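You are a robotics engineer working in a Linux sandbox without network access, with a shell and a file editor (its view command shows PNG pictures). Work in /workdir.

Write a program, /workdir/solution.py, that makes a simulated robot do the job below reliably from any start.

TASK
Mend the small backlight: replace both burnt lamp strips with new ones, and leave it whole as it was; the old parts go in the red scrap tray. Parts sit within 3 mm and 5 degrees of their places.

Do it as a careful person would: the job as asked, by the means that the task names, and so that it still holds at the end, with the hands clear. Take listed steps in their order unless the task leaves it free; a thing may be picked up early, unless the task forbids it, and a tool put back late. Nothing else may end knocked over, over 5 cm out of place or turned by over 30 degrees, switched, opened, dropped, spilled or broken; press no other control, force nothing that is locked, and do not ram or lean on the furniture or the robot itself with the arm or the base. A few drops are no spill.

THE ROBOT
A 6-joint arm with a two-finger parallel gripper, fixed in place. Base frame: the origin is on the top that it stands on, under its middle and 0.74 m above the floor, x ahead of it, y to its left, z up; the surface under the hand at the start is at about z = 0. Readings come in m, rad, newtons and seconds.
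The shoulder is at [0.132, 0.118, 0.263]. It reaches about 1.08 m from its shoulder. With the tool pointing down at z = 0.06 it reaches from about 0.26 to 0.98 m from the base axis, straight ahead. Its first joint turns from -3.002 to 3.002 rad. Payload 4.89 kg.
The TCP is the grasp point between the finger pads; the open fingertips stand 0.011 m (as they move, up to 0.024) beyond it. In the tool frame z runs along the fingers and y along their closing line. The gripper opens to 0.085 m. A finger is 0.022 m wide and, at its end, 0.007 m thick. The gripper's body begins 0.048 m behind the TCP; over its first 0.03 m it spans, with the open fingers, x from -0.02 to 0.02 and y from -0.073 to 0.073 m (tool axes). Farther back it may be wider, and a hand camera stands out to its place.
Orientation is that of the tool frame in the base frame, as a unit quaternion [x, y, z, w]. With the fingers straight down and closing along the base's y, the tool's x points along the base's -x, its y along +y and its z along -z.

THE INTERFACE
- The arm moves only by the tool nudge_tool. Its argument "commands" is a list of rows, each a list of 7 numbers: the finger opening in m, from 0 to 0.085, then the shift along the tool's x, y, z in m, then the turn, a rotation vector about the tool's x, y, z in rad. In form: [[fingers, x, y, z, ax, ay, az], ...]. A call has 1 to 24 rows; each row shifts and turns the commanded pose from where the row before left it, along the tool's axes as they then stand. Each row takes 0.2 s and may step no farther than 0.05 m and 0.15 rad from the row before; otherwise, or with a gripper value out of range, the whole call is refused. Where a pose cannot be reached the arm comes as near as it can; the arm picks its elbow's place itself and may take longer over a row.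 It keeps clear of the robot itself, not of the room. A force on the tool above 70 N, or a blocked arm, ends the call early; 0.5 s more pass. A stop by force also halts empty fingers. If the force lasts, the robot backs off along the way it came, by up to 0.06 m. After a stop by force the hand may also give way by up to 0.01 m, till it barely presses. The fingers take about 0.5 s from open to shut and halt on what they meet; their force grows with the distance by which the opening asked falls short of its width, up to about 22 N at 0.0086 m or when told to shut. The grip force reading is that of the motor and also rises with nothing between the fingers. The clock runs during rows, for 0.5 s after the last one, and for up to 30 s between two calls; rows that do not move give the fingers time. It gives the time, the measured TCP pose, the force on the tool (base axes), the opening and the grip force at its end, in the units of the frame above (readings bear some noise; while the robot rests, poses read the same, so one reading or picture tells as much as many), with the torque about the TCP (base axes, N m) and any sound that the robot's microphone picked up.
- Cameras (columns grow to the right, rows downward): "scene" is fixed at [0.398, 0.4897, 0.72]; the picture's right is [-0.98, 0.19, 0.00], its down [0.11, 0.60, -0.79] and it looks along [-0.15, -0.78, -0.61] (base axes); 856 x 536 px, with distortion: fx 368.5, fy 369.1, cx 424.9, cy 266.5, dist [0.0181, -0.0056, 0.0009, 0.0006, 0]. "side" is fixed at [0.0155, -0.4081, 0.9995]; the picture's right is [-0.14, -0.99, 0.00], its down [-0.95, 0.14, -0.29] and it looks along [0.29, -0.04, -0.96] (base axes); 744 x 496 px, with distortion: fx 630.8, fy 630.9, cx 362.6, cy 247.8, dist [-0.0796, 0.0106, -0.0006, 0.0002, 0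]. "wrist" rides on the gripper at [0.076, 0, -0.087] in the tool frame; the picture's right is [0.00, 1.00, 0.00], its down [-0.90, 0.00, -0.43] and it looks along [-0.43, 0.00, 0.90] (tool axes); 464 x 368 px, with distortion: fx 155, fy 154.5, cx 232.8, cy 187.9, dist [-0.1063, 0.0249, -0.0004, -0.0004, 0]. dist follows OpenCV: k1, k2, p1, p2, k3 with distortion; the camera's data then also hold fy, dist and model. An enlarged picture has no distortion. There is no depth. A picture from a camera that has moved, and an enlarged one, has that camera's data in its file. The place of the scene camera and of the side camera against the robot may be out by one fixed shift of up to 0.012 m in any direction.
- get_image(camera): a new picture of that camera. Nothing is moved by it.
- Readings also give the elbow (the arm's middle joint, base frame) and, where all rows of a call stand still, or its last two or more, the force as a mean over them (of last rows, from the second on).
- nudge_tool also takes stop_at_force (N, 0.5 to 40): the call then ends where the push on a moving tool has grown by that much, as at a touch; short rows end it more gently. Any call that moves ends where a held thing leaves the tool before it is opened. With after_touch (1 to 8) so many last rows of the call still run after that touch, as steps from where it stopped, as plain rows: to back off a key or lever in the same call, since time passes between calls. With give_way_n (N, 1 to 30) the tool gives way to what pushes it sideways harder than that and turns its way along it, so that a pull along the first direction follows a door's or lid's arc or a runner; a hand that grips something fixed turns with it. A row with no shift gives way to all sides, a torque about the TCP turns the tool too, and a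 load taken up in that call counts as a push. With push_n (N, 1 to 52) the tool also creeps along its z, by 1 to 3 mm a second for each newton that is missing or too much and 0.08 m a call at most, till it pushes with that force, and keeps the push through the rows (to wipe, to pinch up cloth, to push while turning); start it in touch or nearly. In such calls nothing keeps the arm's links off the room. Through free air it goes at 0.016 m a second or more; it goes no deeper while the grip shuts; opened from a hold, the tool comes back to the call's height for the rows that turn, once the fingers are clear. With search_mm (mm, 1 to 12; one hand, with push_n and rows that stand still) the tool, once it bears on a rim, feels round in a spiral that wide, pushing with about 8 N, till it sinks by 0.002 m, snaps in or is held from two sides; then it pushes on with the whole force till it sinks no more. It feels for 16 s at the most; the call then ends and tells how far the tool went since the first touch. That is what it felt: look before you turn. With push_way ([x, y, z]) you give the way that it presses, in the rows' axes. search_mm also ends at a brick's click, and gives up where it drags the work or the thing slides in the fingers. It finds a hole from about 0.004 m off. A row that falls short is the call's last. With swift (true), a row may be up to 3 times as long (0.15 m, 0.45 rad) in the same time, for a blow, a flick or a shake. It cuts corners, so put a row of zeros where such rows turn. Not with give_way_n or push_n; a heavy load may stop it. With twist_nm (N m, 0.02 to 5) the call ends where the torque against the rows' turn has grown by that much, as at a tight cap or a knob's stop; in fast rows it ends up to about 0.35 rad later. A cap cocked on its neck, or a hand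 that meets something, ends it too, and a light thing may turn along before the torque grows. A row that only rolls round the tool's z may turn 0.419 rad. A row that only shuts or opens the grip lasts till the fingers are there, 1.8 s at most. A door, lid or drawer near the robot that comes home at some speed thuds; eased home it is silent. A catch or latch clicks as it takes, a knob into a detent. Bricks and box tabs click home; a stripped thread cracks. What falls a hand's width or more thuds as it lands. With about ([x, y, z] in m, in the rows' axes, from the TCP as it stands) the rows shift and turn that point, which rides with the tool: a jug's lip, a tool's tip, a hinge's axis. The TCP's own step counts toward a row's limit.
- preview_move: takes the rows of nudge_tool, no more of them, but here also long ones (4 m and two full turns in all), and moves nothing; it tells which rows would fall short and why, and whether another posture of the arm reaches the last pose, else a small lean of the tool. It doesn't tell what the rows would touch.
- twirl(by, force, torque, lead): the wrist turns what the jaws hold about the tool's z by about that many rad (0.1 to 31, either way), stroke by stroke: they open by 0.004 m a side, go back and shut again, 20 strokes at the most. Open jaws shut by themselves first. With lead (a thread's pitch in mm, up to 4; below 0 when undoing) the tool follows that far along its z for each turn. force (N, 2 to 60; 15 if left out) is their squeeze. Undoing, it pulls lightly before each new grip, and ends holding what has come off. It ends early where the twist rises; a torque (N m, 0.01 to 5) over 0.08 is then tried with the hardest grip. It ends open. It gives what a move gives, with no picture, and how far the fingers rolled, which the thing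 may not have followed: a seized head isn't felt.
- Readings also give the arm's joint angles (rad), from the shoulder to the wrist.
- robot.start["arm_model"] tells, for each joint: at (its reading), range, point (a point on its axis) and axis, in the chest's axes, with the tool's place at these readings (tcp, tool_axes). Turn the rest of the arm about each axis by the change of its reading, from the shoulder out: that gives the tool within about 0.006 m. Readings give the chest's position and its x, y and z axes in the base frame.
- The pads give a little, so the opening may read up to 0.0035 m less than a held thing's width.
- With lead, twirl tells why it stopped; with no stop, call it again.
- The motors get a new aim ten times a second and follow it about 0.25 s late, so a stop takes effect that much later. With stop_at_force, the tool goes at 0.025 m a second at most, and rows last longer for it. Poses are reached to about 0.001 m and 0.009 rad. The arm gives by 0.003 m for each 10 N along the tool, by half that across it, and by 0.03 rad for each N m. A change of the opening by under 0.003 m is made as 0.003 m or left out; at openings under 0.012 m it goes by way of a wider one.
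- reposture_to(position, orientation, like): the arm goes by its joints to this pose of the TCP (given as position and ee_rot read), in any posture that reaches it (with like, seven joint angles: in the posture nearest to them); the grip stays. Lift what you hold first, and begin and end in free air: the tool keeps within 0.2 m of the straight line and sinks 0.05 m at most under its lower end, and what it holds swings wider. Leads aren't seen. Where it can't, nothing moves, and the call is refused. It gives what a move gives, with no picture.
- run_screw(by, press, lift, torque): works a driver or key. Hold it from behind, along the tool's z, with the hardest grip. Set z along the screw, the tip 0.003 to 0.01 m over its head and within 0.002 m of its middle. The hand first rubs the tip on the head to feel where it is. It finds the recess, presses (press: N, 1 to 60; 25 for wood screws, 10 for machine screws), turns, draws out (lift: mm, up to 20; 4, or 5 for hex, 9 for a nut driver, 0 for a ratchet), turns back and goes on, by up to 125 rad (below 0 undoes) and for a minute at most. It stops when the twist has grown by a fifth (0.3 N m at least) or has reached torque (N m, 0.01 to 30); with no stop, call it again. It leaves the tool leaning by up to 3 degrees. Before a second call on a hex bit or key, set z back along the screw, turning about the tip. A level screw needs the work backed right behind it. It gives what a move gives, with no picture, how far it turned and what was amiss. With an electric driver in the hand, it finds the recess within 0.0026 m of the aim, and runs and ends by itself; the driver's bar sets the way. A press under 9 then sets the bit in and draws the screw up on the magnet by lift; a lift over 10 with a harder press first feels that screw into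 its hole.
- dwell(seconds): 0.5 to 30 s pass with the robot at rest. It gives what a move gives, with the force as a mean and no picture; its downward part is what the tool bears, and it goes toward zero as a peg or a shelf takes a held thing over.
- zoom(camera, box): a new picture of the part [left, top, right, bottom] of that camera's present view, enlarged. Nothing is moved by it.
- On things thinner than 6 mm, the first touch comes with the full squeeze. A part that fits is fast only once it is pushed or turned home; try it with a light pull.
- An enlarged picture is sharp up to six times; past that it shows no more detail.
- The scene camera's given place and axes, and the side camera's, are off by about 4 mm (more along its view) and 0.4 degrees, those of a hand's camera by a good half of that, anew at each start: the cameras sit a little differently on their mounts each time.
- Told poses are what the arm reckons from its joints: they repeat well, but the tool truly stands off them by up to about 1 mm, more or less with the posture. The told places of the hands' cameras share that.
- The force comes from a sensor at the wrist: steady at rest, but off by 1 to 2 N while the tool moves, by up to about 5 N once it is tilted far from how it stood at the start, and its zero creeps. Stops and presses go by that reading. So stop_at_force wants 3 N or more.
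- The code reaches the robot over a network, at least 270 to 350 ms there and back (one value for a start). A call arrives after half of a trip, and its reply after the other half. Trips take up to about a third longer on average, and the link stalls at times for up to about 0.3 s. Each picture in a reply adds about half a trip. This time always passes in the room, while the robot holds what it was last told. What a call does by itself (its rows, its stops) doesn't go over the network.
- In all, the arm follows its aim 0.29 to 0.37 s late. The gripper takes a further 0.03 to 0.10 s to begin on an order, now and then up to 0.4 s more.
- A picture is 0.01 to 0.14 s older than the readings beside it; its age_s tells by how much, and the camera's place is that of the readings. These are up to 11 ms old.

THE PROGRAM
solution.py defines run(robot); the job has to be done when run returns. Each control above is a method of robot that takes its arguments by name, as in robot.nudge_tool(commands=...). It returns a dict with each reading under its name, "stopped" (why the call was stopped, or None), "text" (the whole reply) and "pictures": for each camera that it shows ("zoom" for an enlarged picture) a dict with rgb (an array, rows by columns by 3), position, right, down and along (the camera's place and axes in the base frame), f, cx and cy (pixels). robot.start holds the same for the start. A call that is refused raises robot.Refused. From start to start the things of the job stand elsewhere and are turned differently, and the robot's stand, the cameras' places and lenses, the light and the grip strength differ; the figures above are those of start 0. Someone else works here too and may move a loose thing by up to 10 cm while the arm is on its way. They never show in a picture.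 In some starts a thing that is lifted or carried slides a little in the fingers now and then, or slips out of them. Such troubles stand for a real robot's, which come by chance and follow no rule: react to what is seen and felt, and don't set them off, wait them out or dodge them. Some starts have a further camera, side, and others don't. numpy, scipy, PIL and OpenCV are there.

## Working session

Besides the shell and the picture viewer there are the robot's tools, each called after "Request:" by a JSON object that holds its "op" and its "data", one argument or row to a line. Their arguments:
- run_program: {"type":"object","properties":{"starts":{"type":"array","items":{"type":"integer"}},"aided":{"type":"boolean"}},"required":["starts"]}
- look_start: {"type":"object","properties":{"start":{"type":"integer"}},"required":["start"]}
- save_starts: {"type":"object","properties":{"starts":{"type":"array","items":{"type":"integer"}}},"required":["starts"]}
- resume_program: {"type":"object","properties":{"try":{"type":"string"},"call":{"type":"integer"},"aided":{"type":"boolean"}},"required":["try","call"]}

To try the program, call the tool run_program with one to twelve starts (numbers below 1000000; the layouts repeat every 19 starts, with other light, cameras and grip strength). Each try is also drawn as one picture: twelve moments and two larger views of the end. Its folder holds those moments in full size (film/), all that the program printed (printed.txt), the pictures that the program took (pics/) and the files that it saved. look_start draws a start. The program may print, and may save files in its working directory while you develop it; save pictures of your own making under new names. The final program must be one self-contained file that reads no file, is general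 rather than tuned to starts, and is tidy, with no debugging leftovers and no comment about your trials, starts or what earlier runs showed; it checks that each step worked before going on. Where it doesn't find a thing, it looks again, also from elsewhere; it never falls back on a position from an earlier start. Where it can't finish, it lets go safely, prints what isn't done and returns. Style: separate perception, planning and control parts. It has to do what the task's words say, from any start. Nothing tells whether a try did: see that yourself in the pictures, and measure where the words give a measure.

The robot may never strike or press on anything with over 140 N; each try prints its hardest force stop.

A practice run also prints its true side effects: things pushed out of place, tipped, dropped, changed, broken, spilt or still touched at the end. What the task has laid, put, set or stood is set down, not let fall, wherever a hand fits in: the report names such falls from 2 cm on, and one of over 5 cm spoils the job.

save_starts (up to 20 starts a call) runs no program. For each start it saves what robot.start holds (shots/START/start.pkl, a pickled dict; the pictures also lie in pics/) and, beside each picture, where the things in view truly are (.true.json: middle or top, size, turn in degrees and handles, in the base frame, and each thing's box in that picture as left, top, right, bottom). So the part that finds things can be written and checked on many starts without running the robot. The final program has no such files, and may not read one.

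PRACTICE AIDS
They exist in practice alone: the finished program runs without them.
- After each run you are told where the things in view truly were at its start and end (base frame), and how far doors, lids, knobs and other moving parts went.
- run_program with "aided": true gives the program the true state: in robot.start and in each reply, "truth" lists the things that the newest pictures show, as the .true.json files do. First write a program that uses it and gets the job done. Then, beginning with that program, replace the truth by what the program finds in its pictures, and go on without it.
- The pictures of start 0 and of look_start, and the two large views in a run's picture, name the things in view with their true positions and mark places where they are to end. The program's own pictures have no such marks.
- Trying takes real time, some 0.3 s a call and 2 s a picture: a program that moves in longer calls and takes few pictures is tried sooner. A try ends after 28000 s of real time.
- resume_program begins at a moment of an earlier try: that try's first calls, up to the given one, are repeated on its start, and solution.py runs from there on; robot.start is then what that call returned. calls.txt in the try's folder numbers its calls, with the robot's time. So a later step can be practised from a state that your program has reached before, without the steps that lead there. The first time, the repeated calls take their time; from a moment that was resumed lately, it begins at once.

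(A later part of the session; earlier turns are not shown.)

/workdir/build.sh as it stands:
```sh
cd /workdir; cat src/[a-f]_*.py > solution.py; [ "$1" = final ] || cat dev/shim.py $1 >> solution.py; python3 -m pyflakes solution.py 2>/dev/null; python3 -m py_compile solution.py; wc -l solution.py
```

```bash
cd /workdir && for s in 356 375 342 366 369 363 361 352; do echo "== $s: drags $(sh tmp/tr.sh 035_start$s | grep -c 'drag (')  troubles $(sh tmp/tr.sh 035_start$s | grep -c '!!')"; done; awk 'length>120{print FILENAME": "FNR}' src/*.py; cat src/a_geometry.py src/b_parts.py
```

```text
== 356: drags 3  troubles 6
== 375: drags 2  troubles 4
== 342: drags 0  troubles 7
== 366: drags 0  troubles 4
== 369: drags 1  troubles 5
== 363: drags 0  troubles 4
== 361: drags 1  troubles 9
== 352: drags 3  troubles 5
"""Mend the small backlight: swap both burnt lamp strips for new ones.

For each burnt strip the robot parks its spacer peg in the wooden block, lays
the strip in the scrap tray, plugs a new strip in and pushes the peg home again.

The file has six parts: geometry, the parts, perception, planning, control and
the job. Lengths are in metres unless a text says mm, angles are in radians and
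poses are 4 x 4 matrices.
"""
import contextlib
import copy
import functools
import itertools
from dataclasses import dataclass, field, replace

import cv2
import numpy as np
from scipy import linalg, ndimage
from scipy.spatial import ConvexHull
from scipy.spatial.transform import Rotation

# ======================================================================
# Geometry
# ======================================================================

MM = 0.001
DEG = np.pi / 180
X, Y, Z = np.eye(3)


class Trouble(Exception):
    """A step did not work out as it should."""


def first_of(results):
    """The first result that is not None, or None."""
    return next((result for result in results if result is not None), None)


def unit(v):
    v = np.asarray(v, float)
    return v / np.maximum(np.linalg.norm(v, axis=-1, keepdims=True), 1e-12)


def turn(vector):
    return cv2.Rodrigues(np.asarray(vector, float))[0]


def rotvec(matrix):
    return Rotation.from_matrix(matrix[:3, :3]).as_rotvec()


def pose(position=(0, 0, 0), rotation=None):
    out = np.eye(4)
    out[:3, 3] = position
    if rotation is not None:
        out[:3, :3] = rotation
    return out


def offset(x=0.0, y=0.0, z=0.0):
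    """A shift given in mm."""
    return pose(np.array([x, y, z]) * MM)


def spin(axis, angle):
    return pose(rotation=turn(np.asarray(axis, float) * angle))


def inverse(frame):
    return pose(-frame[:3, :3].T @ frame[:3, 3], frame[:3, :3].T)


def carry(frame, points):
    """Points given in a frame, as seen from outside that frame."""
    return np.asarray(points, float) @ frame[:3, :3].T + frame[:3, 3]


def shifted(frame, step):
    return pose(frame[:3, 3] + step, frame[:3, :3])


def nudged(frame, change):
    """The frame moved by three shifts and three turns along its own axes."""
    return frame @ pose(change[:3], turn(change[3:6]))


def departure(reference, frame):
    """The three shifts and three turns that take the reference to the frame."""
    change = inverse(reference) @ frame
    return np.r_[change[:3, 3], rotvec(change)]


def gap(first, second):
    """Distance and angle between two poses."""
    return tuple(np.linalg.norm(departure(first, second).reshape(2, 3), axis=1))


def angle_between(a, b):
    return np.arccos(np.clip(unit(a) @ unit(b), -1, 1))


def swing(a, b):
    """Rotation vector of the shortest turn that takes direction a to b."""
    return unit(np.cross(a, b)) * angle_between(a, b)


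def wrapped(angle):
    return (angle + np.pi) % (2 * np.pi) - np.pi


def heading(angle):
    return np.array([np.cos(angle), np.sin(angle), 0.0])


def frame_from(position, x_axis, z_axis):
    z = unit(z_axis)
    x = unit(x_axis - (x_axis @ z) * z)
    return pose(position, np.column_stack([x, np.cross(z, x), z]))


def yaw_of(frame):
    return np.arctan2(frame[1, 0], frame[0, 0])


def levelled(frame):
    """The frame set flat on the table."""
    return pose(frame[:3, 3] * [1, 1, 0]) @ spin(Z, yaw_of(frame))


def ring(centre, radius):
    """Points on a level circle."""
    return centre + radius * np.array([heading(angle) for angle in np.arange(12) * 30 * DEG])


def lattice(*axes):
    """All points with the given coordinates, one array axis for each of them."""
    return np.stack(np.meshgrid(*axes, indexing="ij"), axis=-1).astype(float)


class Solid:
    """A convex body: its bounding planes and points spread along its edges."""

    def __init__(self, corners, colour=None, spacing=4 * MM):
        self.corners, self.colour, self.spacing = np.asarray(corners, float), colour, spacing
        hull = ConvexHull(self.corners)
        self.planes = np.unique(hull.equations.round(6), axis=0)
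        edges = []
        for face, neighbours in enumerate(hull.neighbors if colour else []):
            for skip, other in enumerate(neighbours):
                normals = hull.equations[[face, other], :3]
                if other < face or normals[0] @ normals[1] > 0.9999:
                    continue
                a, b = self.corners[np.delete(hull.simplices[face], skip)]
                length = np.linalg.norm(b - a)
                count = int(np.ceil(length / spacing)) if length > 0.35 * MM else 0
                edges += [np.r_[a + (i + 0.5) / count * (b - a), unit(b - a), normals.ravel(), length / count]
                          for i in range(count)]
        self.edges = np.array(edges).reshape(-1, 13)

    def placed(self, frame):
        moved, rotation = copy.copy(self), frame[:3, :3]
        normals = self.planes[:, :3] @ rotation.T
        directions = (self.edges[:, 3:12].reshape(-1, 3) @ rotation.T).reshape(-1, 9)
        moved.corners = carry(frame, self.corners)
        moved.planes = np.column_stack([normals, self.planes[:, 3] - normals @ frame[:3, 3]])
        moved.edges = np.hstack([carry(frame, self.edges[:, :3]), directions, self.edges[:, 12:]])
        return moved

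    def crossing(self, origins, ends):
        """How far along each line from origin to end it enters the body; inf for a miss."""
        outside = origins @ self.planes[:, :3].T + self.planes[:, 3]
        rate = (ends - origins) @ self.planes[:, :3].T
        rate = np.where(np.abs(rate) < 1e-12, 1e-12, rate)
        enter = np.where(rate < 0, -outside / rate, -np.inf).max(axis=-1)
        leave = np.where(rate > 0, -outside / rate, np.inf).min(axis=-1)
        return np.where((enter < leave) & (leave > 0), enter, np.inf)

    def top(self, spots):
        """The height of the body's top over each spot on the ground; -inf beside it."""
        return 1 - self.crossing(spots + Z, spots)

    def clearance(self, points):
        """A lower bound on each point's distance from the body; below zero inside."""
        return (points @ self.planes[:, :3].T + self.planes[:, 3]).max(axis=-1)

    def skin(self):
        """Points spread over the body's surface."""
        bounds = zip(self.corners.min(axis=0), self.corners.max(axis=0))
        points = lattice(*[np.linspace(a, b, int(np.ceil((b - a) / self.spacing)) + 1) for a, b in bounds])
        depth = -self.clearance(points)
        return np.vstack([self.corners, points[(depth > -0.1 * MM) & (depth < 0.7 * self.spacing)]])


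def box(xs, ys, zs, colour=None, bevel=0.0, spacing=4):
    """A cuboid between the given bounds, its edges bevelled if asked; all in mm."""
    corners = lattice(xs, ys, zs).reshape(-1, 3)
    inward = np.sign(corners.mean(axis=0) - corners) * bevel
    return Solid(np.vstack([corners + inward * keep for keep in 1 - np.eye(3)]) * MM, colour, spacing * MM)


def lathed(x, rings, colour=None, sides=12, oval=1.0, spacing=2):
    """A round body about an upright axis at x; rings are (radius, height), all in mm."""
    angles = np.arange(sides) * 2 * np.pi / sides
    stretch = np.sqrt(2 * np.pi / sides / np.sin(2 * np.pi / sides))
    return Solid(np.array([[x + r * stretch * oval * np.cos(a), r * stretch * np.sin(a), z]
                           for r, z in rings for a in angles]) * MM, colour, spacing * MM)


class Shape:
    """A thing's form and looks, as convex bodies; those without a colour only hide others.

    A shaded thing also shows the edges that lie inside its outline, as steps in brightness.
    """

    def __init__(self, solids, shaded=False):
        self.solids, self.shaded = list(solids), shaded
        self.edges = np.vstack([s.edges for s in solids])
        self.owner = np.concatenate([np.full(len(s.edges), i) for i, s in enumerate(solids)])
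        self.colours = np.array([str(s.colour) for s in solids])
        self.corners = np.vstack([s.corners for s in solids])
        self.middles = np.array([s.corners.mean(axis=0) for s in solids])
        self.radii = np.array([np.linalg.norm(s.corners - m, axis=1).max() for s, m in zip(solids, self.middles)])

    def placed(self, frame):
        return [solid.placed(frame) for solid in self.solids]

    def skin(self):
        return np.vstack([solid.skin() for solid in self.solids])

    def crossings(self, eye, ends):
        """For each body and each line from the eye, how far along the line it enters."""
        towards = self.middles - eye
        misses = (towards ** 2).sum(axis=1)[:, None] - (towards @ unit(ends - eye).T) ** 2
        near = misses < self.radii[:, None] ** 2
        depth = np.full(near.shape, np.inf)
        for index in np.flatnonzero(near.any(axis=1)):
            depth[index, near[index]] = self.solids[index].crossing(eye, ends[near[index]])
        return depth

    def outline(self, eye, in_sight):
        """Points of the visible edges, with outward normals, lengths, owners and the colours that mark them."""
        points, tangents, first, second = (self.edges[:, i:i + 3] for i in range(0, 12, 3))
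        rays = unit(points - eye)
        faces_seen = sum((face * rays).sum(axis=1) < 0 for face in (first, second))
        crease = (faces_seen == 2) & ((first * second).sum(axis=1) < 0.5) & self.shaded
        rim = np.flatnonzero((faces_seen == 1) | crease)
        rim = rim[in_sight(points[rim])]
        points, owner = points[rim], self.owner[rim]
        normals = np.cross(tangents[rim], rays[rim])
        lengths = self.edges[rim, 12] * np.linalg.norm(normals, axis=1)
        normals = unit(normals) * np.copysign(1, (normals * (first + second)[rim]).sum(axis=1))[:, None]
        depth = self.crossings(eye, points + 0.4 * MM * normals)
        depth[owner, np.arange(len(owner))] = np.inf
        nearest, behind = depth.min(axis=0), self.colours[depth.argmin(axis=0)]
        hidden = (nearest - 1) * np.linalg.norm(points - eye, axis=1) < -1.2 * MM
        inner = crease[rim] | (np.isfinite(nearest) & (behind == self.colours[owner]))
        keep = ~hidden & (~inner | self.shaded)
        colours = np.where(inner, "shade", self.colours[owner])
        return points[keep], normals[keep], lengths[keep], owner[keep], colours[keep]


# ======================================================================
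# The parts
#
# The job board's frame has x along the row of strips towards the tray and y
# along the strips, away from the pegs. A strip's frame lies on top of its
# circuit board, with x towards its hole; a peg's lies at its shoulder.
# ======================================================================

PAD_TIP = 23.8 * MM
PAD_HALF_WIDTH = 11 * MM
FULLY_OPEN = 0.085
WRIST_LENGTH = 0.242
HOLE_X = 56
LENS_XS = (-79, -31, 31, 79)
SLOT_XS = (-150, -50, 50, 150)
PAN_FLOOR = 14
TRAY_FLOOR = 12
PIN_LENGTH = 8 * MM
PEG_CATCH = 4.2 * MM

STRIP_SEATS = [offset(x, 0, 23) @ spin(Z, -90 * DEG) for x in SLOT_XS]
PEG_SEATS = [seat @ offset(HOLE_X) for seat in STRIP_SEATS]
BLOCK_PLACE = offset(-300, -111)
BLOCK_HOLES = [offset(x, 0, 20) for x in (30, -30)]
TRAY_PLACE = offset(305)
SPARES_PLACE = offset(-330, 35, 15)


@functools.lru_cache(maxsize=None)
def finger_shape(opening_mm):
    """The two pads and their links, in the tool's frame."""
    half, tip = opening_mm / 2, PAD_TIP / MM - 13.2 * (opening_mm / 85) ** 2.7
    pads = [box((-11, 11), (s * half, s * (half + 7.5)), (tip - 38, tip), spacing=2.5) for s in (1, -1)]
    links = [box((-x, x), (s * inner, s * outer), (tip - top, tip - bottom), spacing=6) for s in (1, -1)
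             for x, inner, outer, bottom, top in [(9, half + 7, half + 16, 11, 40), (17, half + 6, half + 30, 30, 60)]]
    knuckles = [(20, 0.6 * half, half + 33, 44), (21, 0, 64 + 0.28 * half, 80), (21, 0, 64 + 0.28 * half, 112)]
    links += [Solid(np.vstack([lattice((-x, x), (s * inner, s * outer), [tip - back]).reshape(-1, 3)
                               for x, inner, outer, back in knuckles]) * MM, spacing=6 * MM) for s in (1, -1)]
    return Shape(pads + links)


PALM = Shape([box((-22, 22), (-45, 45), (-80, -46), spacing=8), box((-66, -30), (-24, 24), (-135, -72), spacing=8),
              lathed(0, [(48, -300), (48, -76)], spacing=12), box((58, 112), (-24, 24), (-125, -72), spacing=8)])


@dataclass(frozen=True, eq=False)
class Grip:
    """A way to hold a thing: the tool's pose in its frame; only a firm one can plug it in."""
    tool: np.ndarray
    width: float
    cost: float
    firm: bool

    @property
    def opening(self):
        return max(self.width + 8 * MM, 14 * MM)


def pinches(across, width, length, heights, firm=False, avoid=None):
    """Grips on two faces that lie width apart along the axis across; sizes in mm."""
    along = np.cross(across, Z)
    face = lattice(np.linspace(-length / 2, length / 2, 9), np.linspace(*heights, 9)).reshape(-1, 2) * MM
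    face = face[:, :1] * along + face[:, 1:] * Z
    sweep = box((-12, 12), (-width / 2 - 11, width / 2 + 11), (PAD_TIP / MM - 38, PAD_TIP / MM + 0.9))
    grips = []
    for angle, way in itertools.product(np.arange(-180, 180, 15) * DEG, (1, -1)):
        facing = turn(across * angle) @ frame_from(np.zeros(3), way * along, -Z)[:3, :3]
        for depth, side in itertools.product((-1, 0, 1.5, 3, 4.4, 6), (0, -3, 3, -6, 6, -8, 8)):
            tool = pose(face.mean(axis=0) + facing @ [side * MM, 0, depth * MM - PAD_TIP], facing)
            local = carry(inverse(tool), face)
            cover = np.mean((np.abs(local[:, 0]) < PAD_HALF_WIDTH) & (local[:, 2] < PAD_TIP))
            if cover > 0.3 and (avoid is None or sweep.clearance(carry(inverse(tool), avoid)).min() > 0):
                cost = 3 * max(0.75 - cover, 0) + 0.04 * abs(side) + 0.01 * depth
                grips.append(Grip(tool, width * MM, cost, firm and abs(angle) < 31 * DEG))
    return grips


def strip_grips():
    """By the connector's sides, by its ends, or by the blade under it."""
    board = lattice([0], np.linspace(-9, 9, 19), [-1.6, 0]).reshape(-1, 3) * MM
    return (pinches(Y, 18, 22, (0, 12), firm=True) + pinches(X, 22, 18, (0, 12), avoid=board)
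            + pinches(X, 3.2, 9.6, (-8, -2), avoid=board))


def strip_shape(burnt):
    solids = [box((-93, 93), (-9, 9), (-1.6, 0), "yellow" if burnt else "white"),
              box((-11, 11), (-9, 9), (0, 12), "yellow" if burnt else "white", bevel=0.6),
              box((-1.6, 1.6), (-4.8, 4.8), (-8, -1.6), "yellow", bevel=0.5, spacing=2),
              lathed(HOLE_X, [(2.8, -1.65), (2.8, 0.05)], "dark")]
    for x in LENS_XS:
        charred = burnt and x != LENS_XS[1]
        solids += [lathed(x, [(7.5, 0), (7.5, 2.6), (5.2, 5.2)], None if charred else "white"),
                   lathed(x, [(8.3, 0), (8.3, 0.2)], "dark", oval=1.6) if charred
                   else lathed(x, [(1.6, 5.2), (1.6, 5.4)], "yellow", sides=8)]
    return Shape(solids)


def pan_shape():
    solids = [box((-210, 210), (-120, 120), (8, PAN_FLOOR)), box((-180, 180), (-9, 9), (14.5, 15), "green", spacing=6)]
    for s in (1, -1):
        solids += [box((s * 207, s * 215), (-125, 125), (8, 26)), box((-215, 215), (s * 117, s * 125), (8, 26))]
    for x in SLOT_XS:
        solids += [box((x - 11, x + 11), (-11, 11), (PAN_FLOOR, 21.4), "black", spacing=2),
                   lathed(0, [(2.7, 21.4), (2.7, 21.5)], "dark").placed(offset(x, -HOLE_X))]
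        for s in (1, -1):
            solids += [box((x - 7, x + 7), (s * 11, s * 91), (PAN_FLOOR, 21.4)),
                       box((x + s * 10, x + s * 14), (76, 88), (PAN_FLOOR, 27))]
    return Shape(solids)


def tray_shape():
    walls = [box((s * 52, s * 57.5), (-122.5, 122.5), (8, 33), "red") for s in (1, -1)]
    walls += [box((-57.5, 57.5), (s * 117, s * 122.5), (8, 33), "red") for s in (1, -1)]
    return Shape([box((-57.5, 57.5), (-122.5, 122.5), (8, TRAY_FLOOR), "red")] + walls)


def block_shape():
    holes = [lathed(0, [(3, 0), (3, 0.1)], "black").placed(hole) for hole in BLOCK_HOLES]
    return Shape([box((-55, 55), (-15, 15), (8, 20), "yellow")] + holes)


@dataclass(frozen=True, eq=False)
class Kind:
    """A sort of thing: the colour that gives it away, ways to hold it, turns that leave it the same."""
    name: str
    shape: Shape
    cue: str = None
    grips: list = field(default_factory=list)
    twins: tuple = (np.eye(4),)
    looks: list = None


NEW_STRIP = Kind("new strip", strip_shape(burnt=False), "white", strip_grips())
BURNT_STRIP = Kind("burnt strip", strip_shape(burnt=True), "yellow", NEW_STRIP.grips)
PEG = Kind("peg", Shape([lathed(0, [(6.48, 0), (6.48, 12)], "blue", sides=16),
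                         lathed(0, [(4, 12), (1, 22)], "blue"), lathed(0, [(1, 22), (1, 22.05)], "blue"),
                         lathed(0, [(1.4, -8), (2.3, -7), (2.3, 0)], "blue")], shaded=True),
           "blue", pinches(Y, 13, 1, (0, 12), firm=True), tuple(spin(Z, k * 15 * DEG) for k in range(24)))

# The fixtures also have rough looks from above: bodies with red, green and blue, the lowest first.
SLATE = (58, 58, 62)
PAN = Kind("backlight", pan_shape(), looks=(
    [(box((-220, 220), (-130, 130), (0, 8)), (48, 47, 48)), (box((-207, 207), (-117, 117), (0, 8)), (120, 122, 118)),
     (box((-180, 180), (-9, 9), (0, 8)), (30, 85, 55))]
    + [(NEW_STRIP.shape.solids[0].placed(seat), (170, 155, 125)) for seat in STRIP_SEATS]
    + [(PEG.shape.solids[0].placed(seat), (25, 70, 140)) for seat in PEG_SEATS]))
TRAY = Kind("scrap tray", tray_shape(), looks=[(box((-66, 66), (-131, 131), (0, 8)), SLATE),
                                               (tray_shape().solids[0], (140, 30, 28))])
BLOCK = Kind("peg block", block_shape(), looks=[(box((-60, 65), (-22, 30), (0, 8)), SLATE),
                                                (block_shape().solids[0], (185, 140, 90))])

JOB_BOARD = box((-360, 370), (-135, 135), (0, 8))
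RAILS = [box((x - 6, x + 6), ys, (8, 18)) for x in (-270, -330) for ys in ((-65, 22), (27.5, 115))]
BOARD_LOOKS = ([(JOB_BOARD, SLATE)] + PAN.looks + [(rail, (150, 130, 100)) for rail in RAILS]
               + [(solid.placed(place), rgb) for kind, place in ((TRAY, TRAY_PLACE), (BLOCK, BLOCK_PLACE))
                  for solid, rgb in kind.looks[1:]])
LEAFLET_AND_WALLS = [Solid(np.array([[x, y, z] for x in (-300, 340) for y, z in
                                     ((150, 0), (300, 280), (450, 280), (450, 0))]) * MM),
                     box((-900, 700), (395, 450), (0, 900)), box((600, 700), (-700, 450), (0, 900))]
ROBOT_STAND = box((-155, 155), (-220, 155), (0, 104))
```

```bash
cd /workdir && cat src/f_job.py
```

```text
# ======================================================================
# The job
# ======================================================================

TRIES = 14


class Job:
    """The repair from the first look to the last."""

    def __init__(self, robot):
        self.robot, self.arm = robot, Arm(robot)
        self.camera = Camera(robot, self.arm)
        self.scene = self.planner = self.lookout = self.handler = None
        self.to_do = ["find the backlight"]

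    def adopt(self, board):
        self.scene = Scene(levelled(board))
        self.planner = Planner(self.scene, self.arm)
        self.lookout = Lookout(self.camera, self.planner)
        self.handler = Handler(self.lookout)

    def board_guesses(self):
        """Yields likely poses of the job board: from the first pictures, then with the arm elsewhere."""
        arm, pictures = self.arm, self.robot.start["pictures"]
        if arm.frame[2, 3] < HIGH_UP:
            arm.move_to(shifted(arm.frame, Z * (HIGH_UP - arm.frame[2, 3])))
        any_way_round = np.arange(0, 360, 4) * DEG
        for bearing in (-60, -20, 20, None):
            matches = [match_looks(BOARD_LOOKS, View(picture), 0.25 * X, 0.7, any_way_round, 8 * MM)
                       for picture in pictures.values()]
            yield from (frame for score, frame in sorted(matches, key=lambda match: -match[0]) if score > 0.55)
            if bearing is not None:
                outward = heading(bearing * DEG)
                goal = frame_from(arm.kinematics.pivot + 0.38 * outward + 0.45 * Z, -outward, -Z)
                arm.move(sweep(arm.frame, goal, arm.kinematics.pivot, 0))
                pictures = {name: self.robot.get_image(camera=name)["pictures"][name] for name in pictures}

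    def survey(self):
        """Find the backlight and tell its burnt strips from the good ones; returns the strips and pegs."""
        for guess in self.board_guesses():
            try:
                self.adopt(guess)
                score, board, view = self.lookout.overview(BOARD_LOOKS, guess, 0.05, 6)
                if score < 0.6:
                    continue
                self.adopt(board)
                scorches = [scorch(board @ seat, view) for seat in STRIP_SEATS]
                kinds = [BURNT_STRIP if rank >= 2 else NEW_STRIP for rank in np.argsort(np.argsort(scorches))]
                strips = [self.scene.add(kind, seat, self.scene.pan) for kind, seat in zip(kinds, STRIP_SEATS)]
                pegs = [self.scene.add(PEG, seat, self.scene.pan) for seat in PEG_SEATS]
                if np.diff(sorted(scorches))[1] > 0.2 and self.lookout.calibrate() > 0.65:
                    self.scene.settle()
                    return strips, pegs
            except Trouble:
                continue
        raise Trouble("the backlight with its two burnt strips cannot be found")

    def find_spares(self):
        spares, centre = [], (self.scene.board @ SPARES_PLACE)[:3, 3]
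        for frame in self.lookout.search(NEW_STRIP, centre):
            spares.append(self.scene.add(NEW_STRIP, frame))
            if len(spares) == 2:
                return spares
        raise Trouble("two new strips cannot be found")

    def find_lost_things(self):
        for fixture in (self.scene.pan, self.scene.tray, self.scene.block):
            if fixture.lost:
                self.lookout.find_fixture(fixture)
        for part in self.scene.parts:
            if part.lost:
                self.lookout.find_part(part)

    def next_move(self, parts, target):
        """One of the parts, where to take it next, and how; or None. A part that lies badly goes by way of a stop."""
        stops = [target] + self.scene.stops(parts[0].kind)
        toppled_peg = parts[0].kind is PEG and parts[0].holder is None
        gaps = (-PAD_GAP / 2 if toppled_peg else PAD_GAP, -PAD_GAP)
        for gap_needed, stop, part in itertools.product(gaps, stops, parts):
            plan = first_of(self.planner.transfer(part, stop, gap_needed, margin) for margin in (15 * MM, 2 * MM))
            if plan and part.kind is PEG and stop is stops[-1]:
                stop = self.planner.turning_place(PEG, stop, stops[:-1])
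            if plan:
                return part, stop, plan
        return None

    def bring(self, parts, target):
        """Get one of the parts to a target, whatever moves or slips meanwhile; returns that part."""
        trouble = Trouble("a part lies too awkwardly")
        for _ in range(TRIES):
            self.find_lost_things()
            if target.fixture is self.scene.tray and self.scene.in_tray(parts[0]):
                return parts[0]
            try:
                move = self.next_move(parts, target)
                if move is None:
                    self.handler.drag(parts[0])
                    continue
                part, stop, plan = move
                self.handler.take(part, *plan)
                self.handler.leave(stop)
                if stop is target:
                    return part
                parts = [part]
            except Trouble as latest:
                trouble = latest
                self.handler.get_clear()
        raise trouble

    def keep_scrapped(self, strip):
        """Look at a scrapped strip once more, and put it back if it is no longer in the tray."""
        for _ in range(3):
            if self.lookout.revisit(strip) and self.scene.in_tray(strip):
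                return
            self.bring([strip], self.scene.scrap())
        raise Trouble("a burnt strip is not seen in the tray")

    def mend(self):
        strips, pegs = self.survey()
        scene, slots = self.scene, [slot for slot, strip in enumerate(strips) if strip.kind is BURNT_STRIP]
        self.to_do = [f"{step} of strip {slot + 1}" for slot in slots for step in
                      ("take out the peg", "scrap the burnt one", "plug in the new one", "put back the peg")]
        self.to_do.append("make sure that the burnt strips have stayed in the tray")
        spares = self.find_spares()
        for slot in slots:
            for parts, target in (([pegs[slot]], scene.parking()), ([strips[slot]], scene.scrap()),
                                  (spares, scene.socket(slot)), ([pegs[slot]], scene.peg_hole(slot))):
                parts.remove(self.bring(parts, target))
                self.to_do.pop(0)
        for slot in slots:
            self.keep_scrapped(strips[slot])
        self.to_do.pop(0)

    def withdraw(self):
        if self.handler:
            self.handler.get_clear()
        self.arm.opening = FULLY_OPEN
        self.arm.move_to(shifted(self.arm.frame, Z * max(0.2 - self.arm.frame[2, 3], 0)))


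def run(robot):
    job = Job(robot)
    for stage in (job.mend, job.withdraw):
        try:
            stage()
        except (Trouble, robot.Refused) as trouble:
            print(f"Stopped: {trouble}.")
    print("Not done: " + "; ".join(job.to_do) + "." if job.to_do else "The backlight is mended.")
```

```bash
cd /workdir && cat src/e_control.py
```

```text
# ======================================================================
# Control
# ======================================================================

MOST_ROWS = 24
HIGH_UP = 0.36
LIKE_ENOUGH = 0.48
SURELY_LIKE = 0.58
VERY_LIKE = 0.75
TOUCH_FORCE = 6
GUIDE_FORCE = 10
PLUG_FORCE = 22
PRESS_FORCE = 32
PULL_FORCE = 38

ON_TABLE = doubt((5, 5, 0.7), (0.1, 0.1, 2))
END_FOR_END = spin(Z, np.pi)
TILTS = [spin(axis, 4 * DEG) for axis in ring(np.zeros(3), 1)[::2]]
SLIDES = [offset(x, 0, z + 18) @ spin(Y, angle * DEG) @ offset(z=-18)
          for x in (0, -7, 7) for z in (0, 7) for angle in (0, -12, 12, -25, 25)]


class Arm:
    """Moves the tool and keeps the latest readings."""

    def __init__(self, robot):
        self.robot, self.kinematics = robot, Kinematics(robot.start)
        self.opening, self.heard = FULLY_OPEN, ""
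        self.read(robot.start)
        self.aim = self.frame

    def read(self, reply):
        self.frame = pose(reply["position"], Rotation.from_quat(reply["ee_rot"]).as_matrix())
        self.joints = np.array(reply["joint angles"])[self.kinematics.used]
        self.width = reply["width"]
        self.heard += str(reply.get("heard", ""))

    def rows(self, start, way):
        return [[float(self.opening), *departure(a, b).tolist()] for a, b in zip([start] + way, way)]

    def can_follow(self, way, beyond):
        chosen = np.unique(np.linspace(0, len(way) - 1, MOST_ROWS - len(beyond)).round().astype(int))
        try:
            reply = self.robot.preview_move(commands=self.rows(self.frame, [*(way[i] for i in chosen), *beyond]))
        except self.robot.Refused:
            return False
        return "every row is in reach" in reply["text"]

    def follow(self, way, force=None):
        """Go on from the last aim, stopping at a force if one is given; returns why it stopped, or None."""
        options = {"stop_at_force": force} if force else {}
        for first in range(0, len(way), MOST_ROWS):
            part = way[first:first + MOST_ROWS]
            reply = self.robot.nudge_tool(commands=self.rows(self.aim, part), **options)
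            self.read(reply)
            self.aim = self.frame if reply["stopped"] else part[-1]
            if reply["stopped"]:
                return reply["stopped"]
        return None

    def move(self, way, force=None):
        """Go through free air and make sure of arriving."""
        self.aim = self.frame
        stopped = self.follow(way, force)
        distance, angle = gap(self.frame, way[-1])
        if stopped or distance > 10 * MM or angle > 3 * DEG:
            raise Trouble(f"the arm did not arrive ({stopped or 'it fell short'})")

    def move_to(self, goal, force=None, step=0.02):
        self.move(straight(self.frame, goal, step) + [goal], force)

    def creep_to(self, goal, force):
        """Go on from the last aim in short rows, so that a touch is gentle."""
        return self.follow(straight(self.aim, goal, 1.5 * MM) + [goal] * 2, force)

    def feel_for_hole(self):
        """Bear down lightly and circle till what the fingers hold sinks in."""
        down = self.frame[:3, :3].T @ -Z
        self.read(self.robot.nudge_tool(commands=self.rows(self.aim, [self.aim] * 2), push_n=GUIDE_FORCE,
                                        push_way=down.tolist(), search_mm=5))
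        self.aim = self.frame

    def ease_off(self):
        """Stop pressing down."""
        self.follow([shifted(self.aim, Z * (self.frame[2, 3] - self.aim[2, 3]))])

    def set_fingers(self, opening):
        self.opening = opening
        self.follow([self.aim])

    def holds(self, grip):
        return self.opening == 0 and -2.2 * MM < self.width - grip.width < 2.2 * MM

    def snapped(self):
        """Whether the last thing heard was a part going home."""
        return self.heard.rfind("snap") > self.heard.rfind("pop")


class Camera:
    """Takes enlarged pictures with the hand's camera."""

    def __init__(self, robot, arm):
        self.robot, self.arm = robot, arm
        self.lens = View(robot.start["pictures"]["wrist"])
        self.mount, self.slip = inverse(arm.frame) @ self.lens.frame, np.zeros(6)

    def fingers(self):
        """The fingers where they are, with a little to spare between them."""
        return finger_shape(max(round(self.arm.width / MM) - 3, 0)).placed(self.arm.frame)

    def zoom(self, marks):
        """A view that takes in the given points, as far as the camera sees them."""
        self.lens.frame = nudged(self.arm.frame @ self.mount, self.slip)
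        pixels = self.lens.project(marks)
        low = np.clip(pixels.min(axis=0) - 5, 0, self.lens.size - 40)
        high = np.clip(pixels.max(axis=0) + 5, low + 30, self.lens.size)
        reply = self.robot.zoom(camera="wrist", box=[int(edge) for edge in (*low, *high)])
        view = View(reply["pictures"]["zoom"])
        view.frame, view.blinds = nudged(view.told, self.slip), Shape(self.fingers())
        return view


class Lookout:
    """Takes the camera to where it can see things, and brings the scene up to date."""

    def __init__(self, camera, planner):
        self.camera, self.planner, self.arm, self.scene = camera, planner, planner.arm, planner.scene

    def look_from(self, marks, side_mm, facing=None):
        """Put the camera by the marks, at an offset along the job board's axes."""
        eye = marks.mean(axis=0) + self.scene.board[:3, :3] @ side_mm * MM
        way = self.planner.viewpoint(marks, eye, self.camera.mount, facing)
        if way is None:
            raise Trouble("there is no way to a viewpoint")
        self.arm.opening = FULLY_OPEN
        self.arm.move(way + way[-1:])

    def overview(self, looks, guess, reach, turn_by):
        """Score and pose of a fixture's rough looks, seen from high up."""
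        marks = carry(guess, looks[0][0].corners)
        self.look_from(marks, (0, -30, 440))
        view = self.camera.zoom(np.vstack([marks + step for step in ring(np.zeros(3), reach)]))
        angles = yaw_of(guess) + np.arange(-turn_by, turn_by + 1) * DEG
        return (*match_looks(looks, view, guess[:3, 3], reach, angles, 3 * MM), view)

    def calibrate(self):
        """Measure the backlight with the hand turned in several ways; returns the likeness."""
        pan, views = self.scene.pan, []
        for yaw, lean, side in ((-80, 0, (-20, -30, 190)), (0, 20, (0, -110, 250)), (80, 0, (20, -30, 190))):
            facing = pan.frame @ spin(X, lean * DEG) @ spin(Z, yaw * DEG) @ frame_from(np.zeros(3), -Y, -Z)
            spots = [(pan.frame @ seat @ offset(25))[:3, 3] for seat in STRIP_SEATS[1:3]]
            self.look_from(np.vstack([ring(spot, 0.03) for spot in spots]), side, facing)
            views += [self.camera.zoom(ring(spot, 0.075)) for spot in spots]
        shape = self.scene.assembly(pan)
        frame, self.camera.slip = calibrate(shape, pan.frame, views)
        pan.put(frame)
        return likeness(shape, frame, views)

    def close_views(self, part, fixture, spot):
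        """A wide and a tight view of a part and of a spot on a fixture."""
        around = ring(spot, 0.125 if fixture is self.scene.tray else 0.065)
        return [self.camera.zoom(np.vstack([part.marks, around])),
                self.camera.zoom(np.vstack([ring(point, 0.022) for point in (part.frame[:3, 3], spot)]))]

    def refit_fixture(self, fixture, views):
        score, frame = best_fit(self.scene.assembly(fixture), [levelled(fixture.frame)], views, ON_TABLE)
        fixture.lost = score < LIKE_ENOUGH
        if fixture.lost:
            raise Trouble(f"the {fixture.kind.name} is not where it was")
        fixture.put(frame)

    def refit_part(self, part, views, prior, others=()):
        """A part's pose in the views; other guesses are tried if it is not clearly where it was expected."""
        shape, views = part.kind.shape, views[-1:] if part.kind is PEG else views
        score, frame = best_fit(shape, [part.frame], views, prior, (5, 4, 3, 2))
        if score < VERY_LIKE and others:
            other_score, other_frame = best_fit(shape, others, views, prior / 10, (5, 4, 3, 2))
            if other_score > score + (0.2 if part.kind is PEG else 0.1):
                score, frame = other_score, other_frame
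        part.lost = score < LIKE_ENOUGH
        if part.lost:
            raise Trouble(f"a {part.kind.name} is not where it was expected")
        hole_at_other_end = part.kind is NEW_STRIP and likeness(shape, frame @ END_FOR_END, views) > score + 0.04
        return frame @ END_FOR_END if hole_at_other_end else frame

    def check_resting(self, part):
        """From the present pose, measure a part that is not in the hand; returns its pose."""
        views = self.close_views(part, part.holder, part.frame[:3, 3])
        if part.holder:
            self.refit_fixture(part.holder, views)
        if part.kind is PEG and part.holder:
            leaning = [part.frame @ tilt for tilt in TILTS]
            return self.refit_part(part, views, doubt((2, 2, 2), (0.4, 0.4, 0.1)), leaning)
        same_height = doubt((99, 99, 99 if part.holder else 0.3), (99, 99, 99), inverse(part.frame))
        return self.refit_part(part, views, doubt((2, 2, 2), (8, 2, 3)) + same_height)

    def check_held(self, part, fixture, spot):
        """Measure how a part sits in the fingers and where the fixture under it is."""
        views = self.close_views(part, fixture, spot)
        prior = doubt((1, 1.5, 2), (0.3, 1, 0.1) if part.kind is PEG else (1, 3, 1), inverse(part.place))
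        slid = [self.arm.frame @ slide @ part.place for slide in SLIDES]
        part.put(self.refit_part(part, views, prior, slid), self.arm)
        for view in views:
            view.blinds = Shape(self.camera.fingers() + part.kind.shape.placed(part.frame))
        self.refit_fixture(fixture, views)

    def check_seat(self, part, seat, home):
        """Make sure that a part sits in its holder as it should; one that is not home yet may stand a little proud."""
        found = self.check_resting(part)
        distance, angle = gap(part.holder.frame @ seat, found)
        if distance > (2.5 * MM if home else 5.5 * MM) or angle > (7 * DEG if home else 10 * DEG):
            part.lost = True
            raise Trouble(f"a {part.kind.name} does not sit right")

    def revisit(self, part):
        """Go and see whether a part is still where it was left; what is not there is marked as lost."""
        try:
            self.look_from(part.marks, (0, -40, 190))
            part.put(self.check_resting(part), part.holder)
        except Trouble:
            return False
        return True

    def find_fixture(self, fixture):
        """Find a fixture again that is no longer where it was."""
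        score, frame, _ = self.overview(fixture.kind.looks, levelled(fixture.frame), 0.13, 35)
        if score < 0.25:
            raise Trouble(f"the {fixture.kind.name} cannot be found")
        fixture.put(frame)
        self.look_from(fixture.marks, (0, -40, 250))
        self.refit_fixture(fixture, [self.camera.zoom(fixture.marks)])

    def is_known(self, kind, view, spot):
        for part in self.scene.parts:
            if part.kind is kind and not part.lost:
                seen = spot_of(kind, part.frame)
                seen[:3, 3] = view.at_height(carry(part.frame, (0, 0, 5 * MM)), spot[2, 3])
                if gap(seen, spot)[0] < 10 * MM if kind is PEG else same_bar(spot, seen):
                    return True
        return False

    def recognise(self, kind, spot, views, guesses=()):
        """Likeness and pose of a part at a spot in the first view, however it lies."""
        anyhow = doubt((10, 10, 10), (25, 25 if kind is PEG else 8, 5))
        return best_fit(kind.shape, [*guesses, *attitudes(kind, views[0], spot)], views, anyhow,
                        possible=functools.partial(self.scene.could_lie, kind))

    def second_look(self, kind, frame, views):
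        """A part's pose from the views so far and one from either side; None if it is not there or known already."""
        spot, marks = spot_of(kind, frame), carry(frame, kind.shape.corners * 1.25)
        across, views = self.scene.board[:3, :3].T @ spot[:3, 1], list(views)
        for side in (0, 1, -1)[len(views):]:
            for aside, height in ((95, 180), (45, 220)):
                with contextlib.suppress(Trouble):
                    self.look_from(marks, aside * side * across + height * Z)
                    views.append(self.camera.zoom(marks))
                    break
        if not views:
            return None
        score, frame = self.recognise(kind, spot, views, [frame])
        return frame if score > SURELY_LIKE and not self.is_known(kind, views[0], spot_of(kind, frame)) else None

    def search(self, kind, centre):
        """Yields the poses of parts of a kind that the scene does not have, looking ever wider round a point."""
        centre = np.r_[centre[:2], 20 * MM]
        for reach, side in itertools.product((0.2, 0.33), ((80, -20), (-80, -20), (0, -100), (0, 40))):
            try:
                self.look_from(ring(centre, 0.6 * reach), (*side, 270))
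            except Trouble:
                continue
            wide, hopes = self.camera.zoom(ring(centre, reach)), []
            spots = [spot for spot in sightings(kind, wide, centre, reach) if not self.is_known(kind, wide, spot)]
            for spot in spots[:5]:
                close = self.camera.zoom(carry(spot, kind.shape.corners * 1.25))
                hopes.append((*self.recognise(kind, spot, [close]), close))
            for score, frame, close in sorted(hopes, key=lambda hope: -hope[0]):
                if score > 0.8 * LIKE_ENOUGH and not self.is_known(kind, close, spot_of(kind, frame)):
                    frame = self.second_look(kind, frame, [close])
                    if frame is not None:
                        yield frame

    def find_part(self, part):
        """Find a part again that has been moved, has slipped or may have rolled over."""
        part.lost = True
        frame = self.second_look(part.kind, part.frame, [])
        if frame is None:
            frame = first_of(self.search(part.kind, part.frame[:3, 3]))
        if frame is None:
            raise Trouble(f"a {part.kind.name} cannot be found")
        part.put(frame)
        part.lost = False


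class Handler:
    """Takes parts and leaves them at their targets."""

    def __init__(self, lookout):
        self.lookout, self.planner, self.arm, self.scene = lookout, lookout.planner, lookout.arm, lookout.scene
        self.part, self.grip = None, None

    def rise(self, load=None, force=None):
        """Draw the hand up to where it is free to travel."""
        body = hand_points(self.grip.width if load else self.arm.opening, load)
        direction = Z if load else way_out(self.arm.frame)
        terrain = self.scene.terrain(without=load)
        self.arm.move_to(self.planner.hover(self.arm.frame, body, terrain, direction), force, step=0.01)

    def take(self, part, grip, tool, way):
        arm = self.arm
        arm.opening = grip.opening
        arm.move(way + way[-1:])
        expected, found = part.frame, self.lookout.check_resting(part)
        part.put(found, part.holder)
        part.lost = True
        distance, angle = gap(expected, found)
        if distance > 6 * MM or angle > 8 * DEG:
            raise Trouble(f"a {part.kind.name} has been moved")
        tool = found @ inverse(expected) @ tool
        part.misses.append(tool)
        arm.move_to(shifted(tool, 10 * MM * way_out(tool)), TOUCH_FORCE)
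        arm.move_to(tool, TOUCH_FORCE, step=3 * MM)
        arm.set_fingers(0)
        if not arm.holds(grip):
            raise Trouble(f"the fingers missed a {part.kind.name}")
        along_pads = departure(arm.frame, tool)[:3] * [1, 0, 1]
        part.holder, part.place = arm, shifted(inverse(tool) @ found, along_pads)
        self.part, self.grip, part.lost = part, grip, False
        self.rise(part, PULL_FORCE)
        self.check_hold()
        part.misses.clear()

    def drag(self, part):
        """Draw a loose part that leaves the fingers no room a little way along, with the shut fingertips."""
        arm, plan = self.arm, None if part.holder else self.planner.drag(part)
        part.lost = True
        if plan is None:
            raise Trouble(f"there is no way to take a {part.kind.name}")
        way, tool, stroke = plan
        arm.opening = 0
        arm.move(way + way[-1:])
        arm.move_to(shifted(tool, 4 * MM * Z), TOUCH_FORCE)
        on_top = arm.creep_to(shifted(tool, -HOOK_DEPTH * Z), TOUCH_FORCE)
        start = shifted(arm.frame, -1.5 * MM * Z) if on_top else arm.aim
        arm.follow([start] + straight(start, shifted(start, stroke), 3 * MM), PLUG_FORCE if on_top else TOUCH_FORCE)
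        self.rise()

    def check_hold(self):
        if not self.arm.holds(self.grip):
            raise Trouble(f"a {self.part.kind.name} has slipped from the fingers")

    def line_up(self, target):
        """Bring the held part over a place of the target; returns the place and the tool's pose there."""
        for _ in range(4):
            plan = first_of(self.planner.placement(self.part, self.grip, target, gap_needed, margin)
                            for gap_needed, margin in ((0, 8 * MM), (0, 0), (-3 * MM, 0)))
            if plan is None:
                break
            place, way = plan
            planned = target.fixture.frame @ place @ inverse(self.part.place)
            self.arm.move(way + way[-1:])
            self.check_hold()
            self.lookout.check_held(self.part, target.fixture, (target.fixture.frame @ place)[:3, 3])
            tool = target.fixture.frame @ place @ inverse(self.part.place)
            distance, angle = gap(planned, tool)
            fits = self.planner.hand_room(tool, self.grip, self.scene.terrain(without=self.part)) > -target.slack
            if distance < (5 * MM if fits else 2 * MM) and angle < 4 * DEG:
                return place, tool
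        raise Trouble(f"a {self.part.kind.name} cannot be brought to the {target.fixture.kind.name} as it is held")

    def lower(self, target, tool):
        """Lower the held part into its place, gently enough not to shift it in the fingers; tells if it got there."""
        arm = self.arm
        for height in (5 * MM, 2 * MM) if target.depth else (4 * MM,):
            arm.move_to(shifted(tool, Z * (target.depth + height)), TOUCH_FORCE)
        arm.heard = ""
        arm.creep_to(shifted(tool, -4 * MM * Z), GUIDE_FORCE if target.depth else TOUCH_FORCE)
        self.check_hold()
        fingers_land = -self.scene.terrain(without=self.part).clearance(carry(tool, hand_points(self.grip.width)))
        deep_enough = tool[2, 3] + (PIN_LENGTH + max(min(fingers_land, target.slack), target.catch)) / 2
        if target.depth and arm.frame[2, 3] > deep_enough:
            arm.feel_for_hole()
            self.check_hold()
            tool = shifted(tool, (arm.frame[:3, 3] - tool[:3, 3]) * [1, 1, 0])
        arrived = arm.frame[2, 3] < deep_enough
        if arrived and target.snaps:
            arm.creep_to(shifted(tool, -8 * MM * Z), PLUG_FORCE)
        arm.ease_off()
        return arrived

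    def press_home(self, part):
        """Press on a part from above with the shut fingers: their lowest edge, or on a peg's point the flat of one."""
        arm = self.arm
        arm.set_fingers(0)
        tip = carry(arm.frame, (0, 3.5 * MM, PAD_TIP)) if part.kind is PEG else fingertip(arm.frame)
        touch = shifted(arm.frame, carry(part.frame, part.kind.shape.corners[:, 2].max() * Z) - tip)
        arm.move_to(shifted(touch, 4 * MM * Z), TOUCH_FORCE)
        arm.creep_to(shifted(touch, -12 * MM * Z), PRESS_FORCE)
        arm.ease_off()
        self.rise()
        arm.set_fingers(self.grip.opening)

    def leave(self, target):
        """Put the held part at a target, let go and see that it stays there."""
        part = self.part
        for _ in range(3):
            place, tool = self.line_up(target)
            if self.lower(target, tool):
                break
            self.rise(part, PULL_FORCE)
        else:
            raise Trouble(f"a {part.kind.name} does not go into the {target.fixture.kind.name}")
        self.release()
        part.put(target.fixture.frame @ place, target.fixture if target.depth else None)
        self.rise()
        if target.depth:
            self.seat(part, place, target.snaps)
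        elif target.fixture is self.scene.tray:
            part.put(self.lookout.check_resting(part), target.fixture)
        else:
            self.lookout.find_part(part)

    def seat(self, part, place, snaps):
        """See that a part sits right, and press it home if it should have snapped in and has not."""
        self.lookout.check_seat(part, place, home=self.arm.snapped())
        if snaps and not self.arm.snapped():
            self.press_home(part)
            self.lookout.check_seat(part, place, home=True)
            if not self.arm.snapped():
                raise Trouble(f"a {part.kind.name} does not snap in")

    def release(self):
        self.arm.set_fingers(max(self.arm.width + 8 * MM, self.grip.opening))
        self.part.put(self.part.frame)
        self.part = None

    def set_aside(self):
        """Set the held part down in a safe place, or else gently where the hand is."""
        part = self.part
        for target in self.scene.stops(part.kind):
            try:
                return self.leave(target)
            except Trouble:
                if not (self.part and self.arm.holds(self.grip)):
                    return None
        terrain = self.scene.terrain(without=part)
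        drop = terrain.clearance(carry(self.arm.frame, hand_points(self.grip.width, part)))
        self.arm.creep_to(shifted(self.arm.frame, -Z * drop), TOUCH_FORCE)
        return None

    def get_clear(self):
        """After trouble: end with empty fingers, clear of everything."""
        if self.part and self.arm.holds(self.grip):
            self.set_aside()
        if self.part:
            self.part.lost = True
            self.release()
        elif self.arm.opening == 0:
            self.arm.set_fingers(min(max(self.arm.width + 8 * MM, 22 * MM), FULLY_OPEN))
        self.rise()
```

```bash
cd /workdir && sh build.sh final && rm -rf tmp/src_v9 && cp -r src tmp/src_v9 && cp solution.py tmp/final_v9.py && grep -nE "open\(|truth|_log|pickle|np\.load|imread|imwrite|print\(" solution.py
```

```text
1854 solution.py
1853:            print(f"Stopped: {trouble}.")
1854:    print("Not done: " + "; ".join(job.to_do) + "." if job.to_do else "The backlight is mended.")
```

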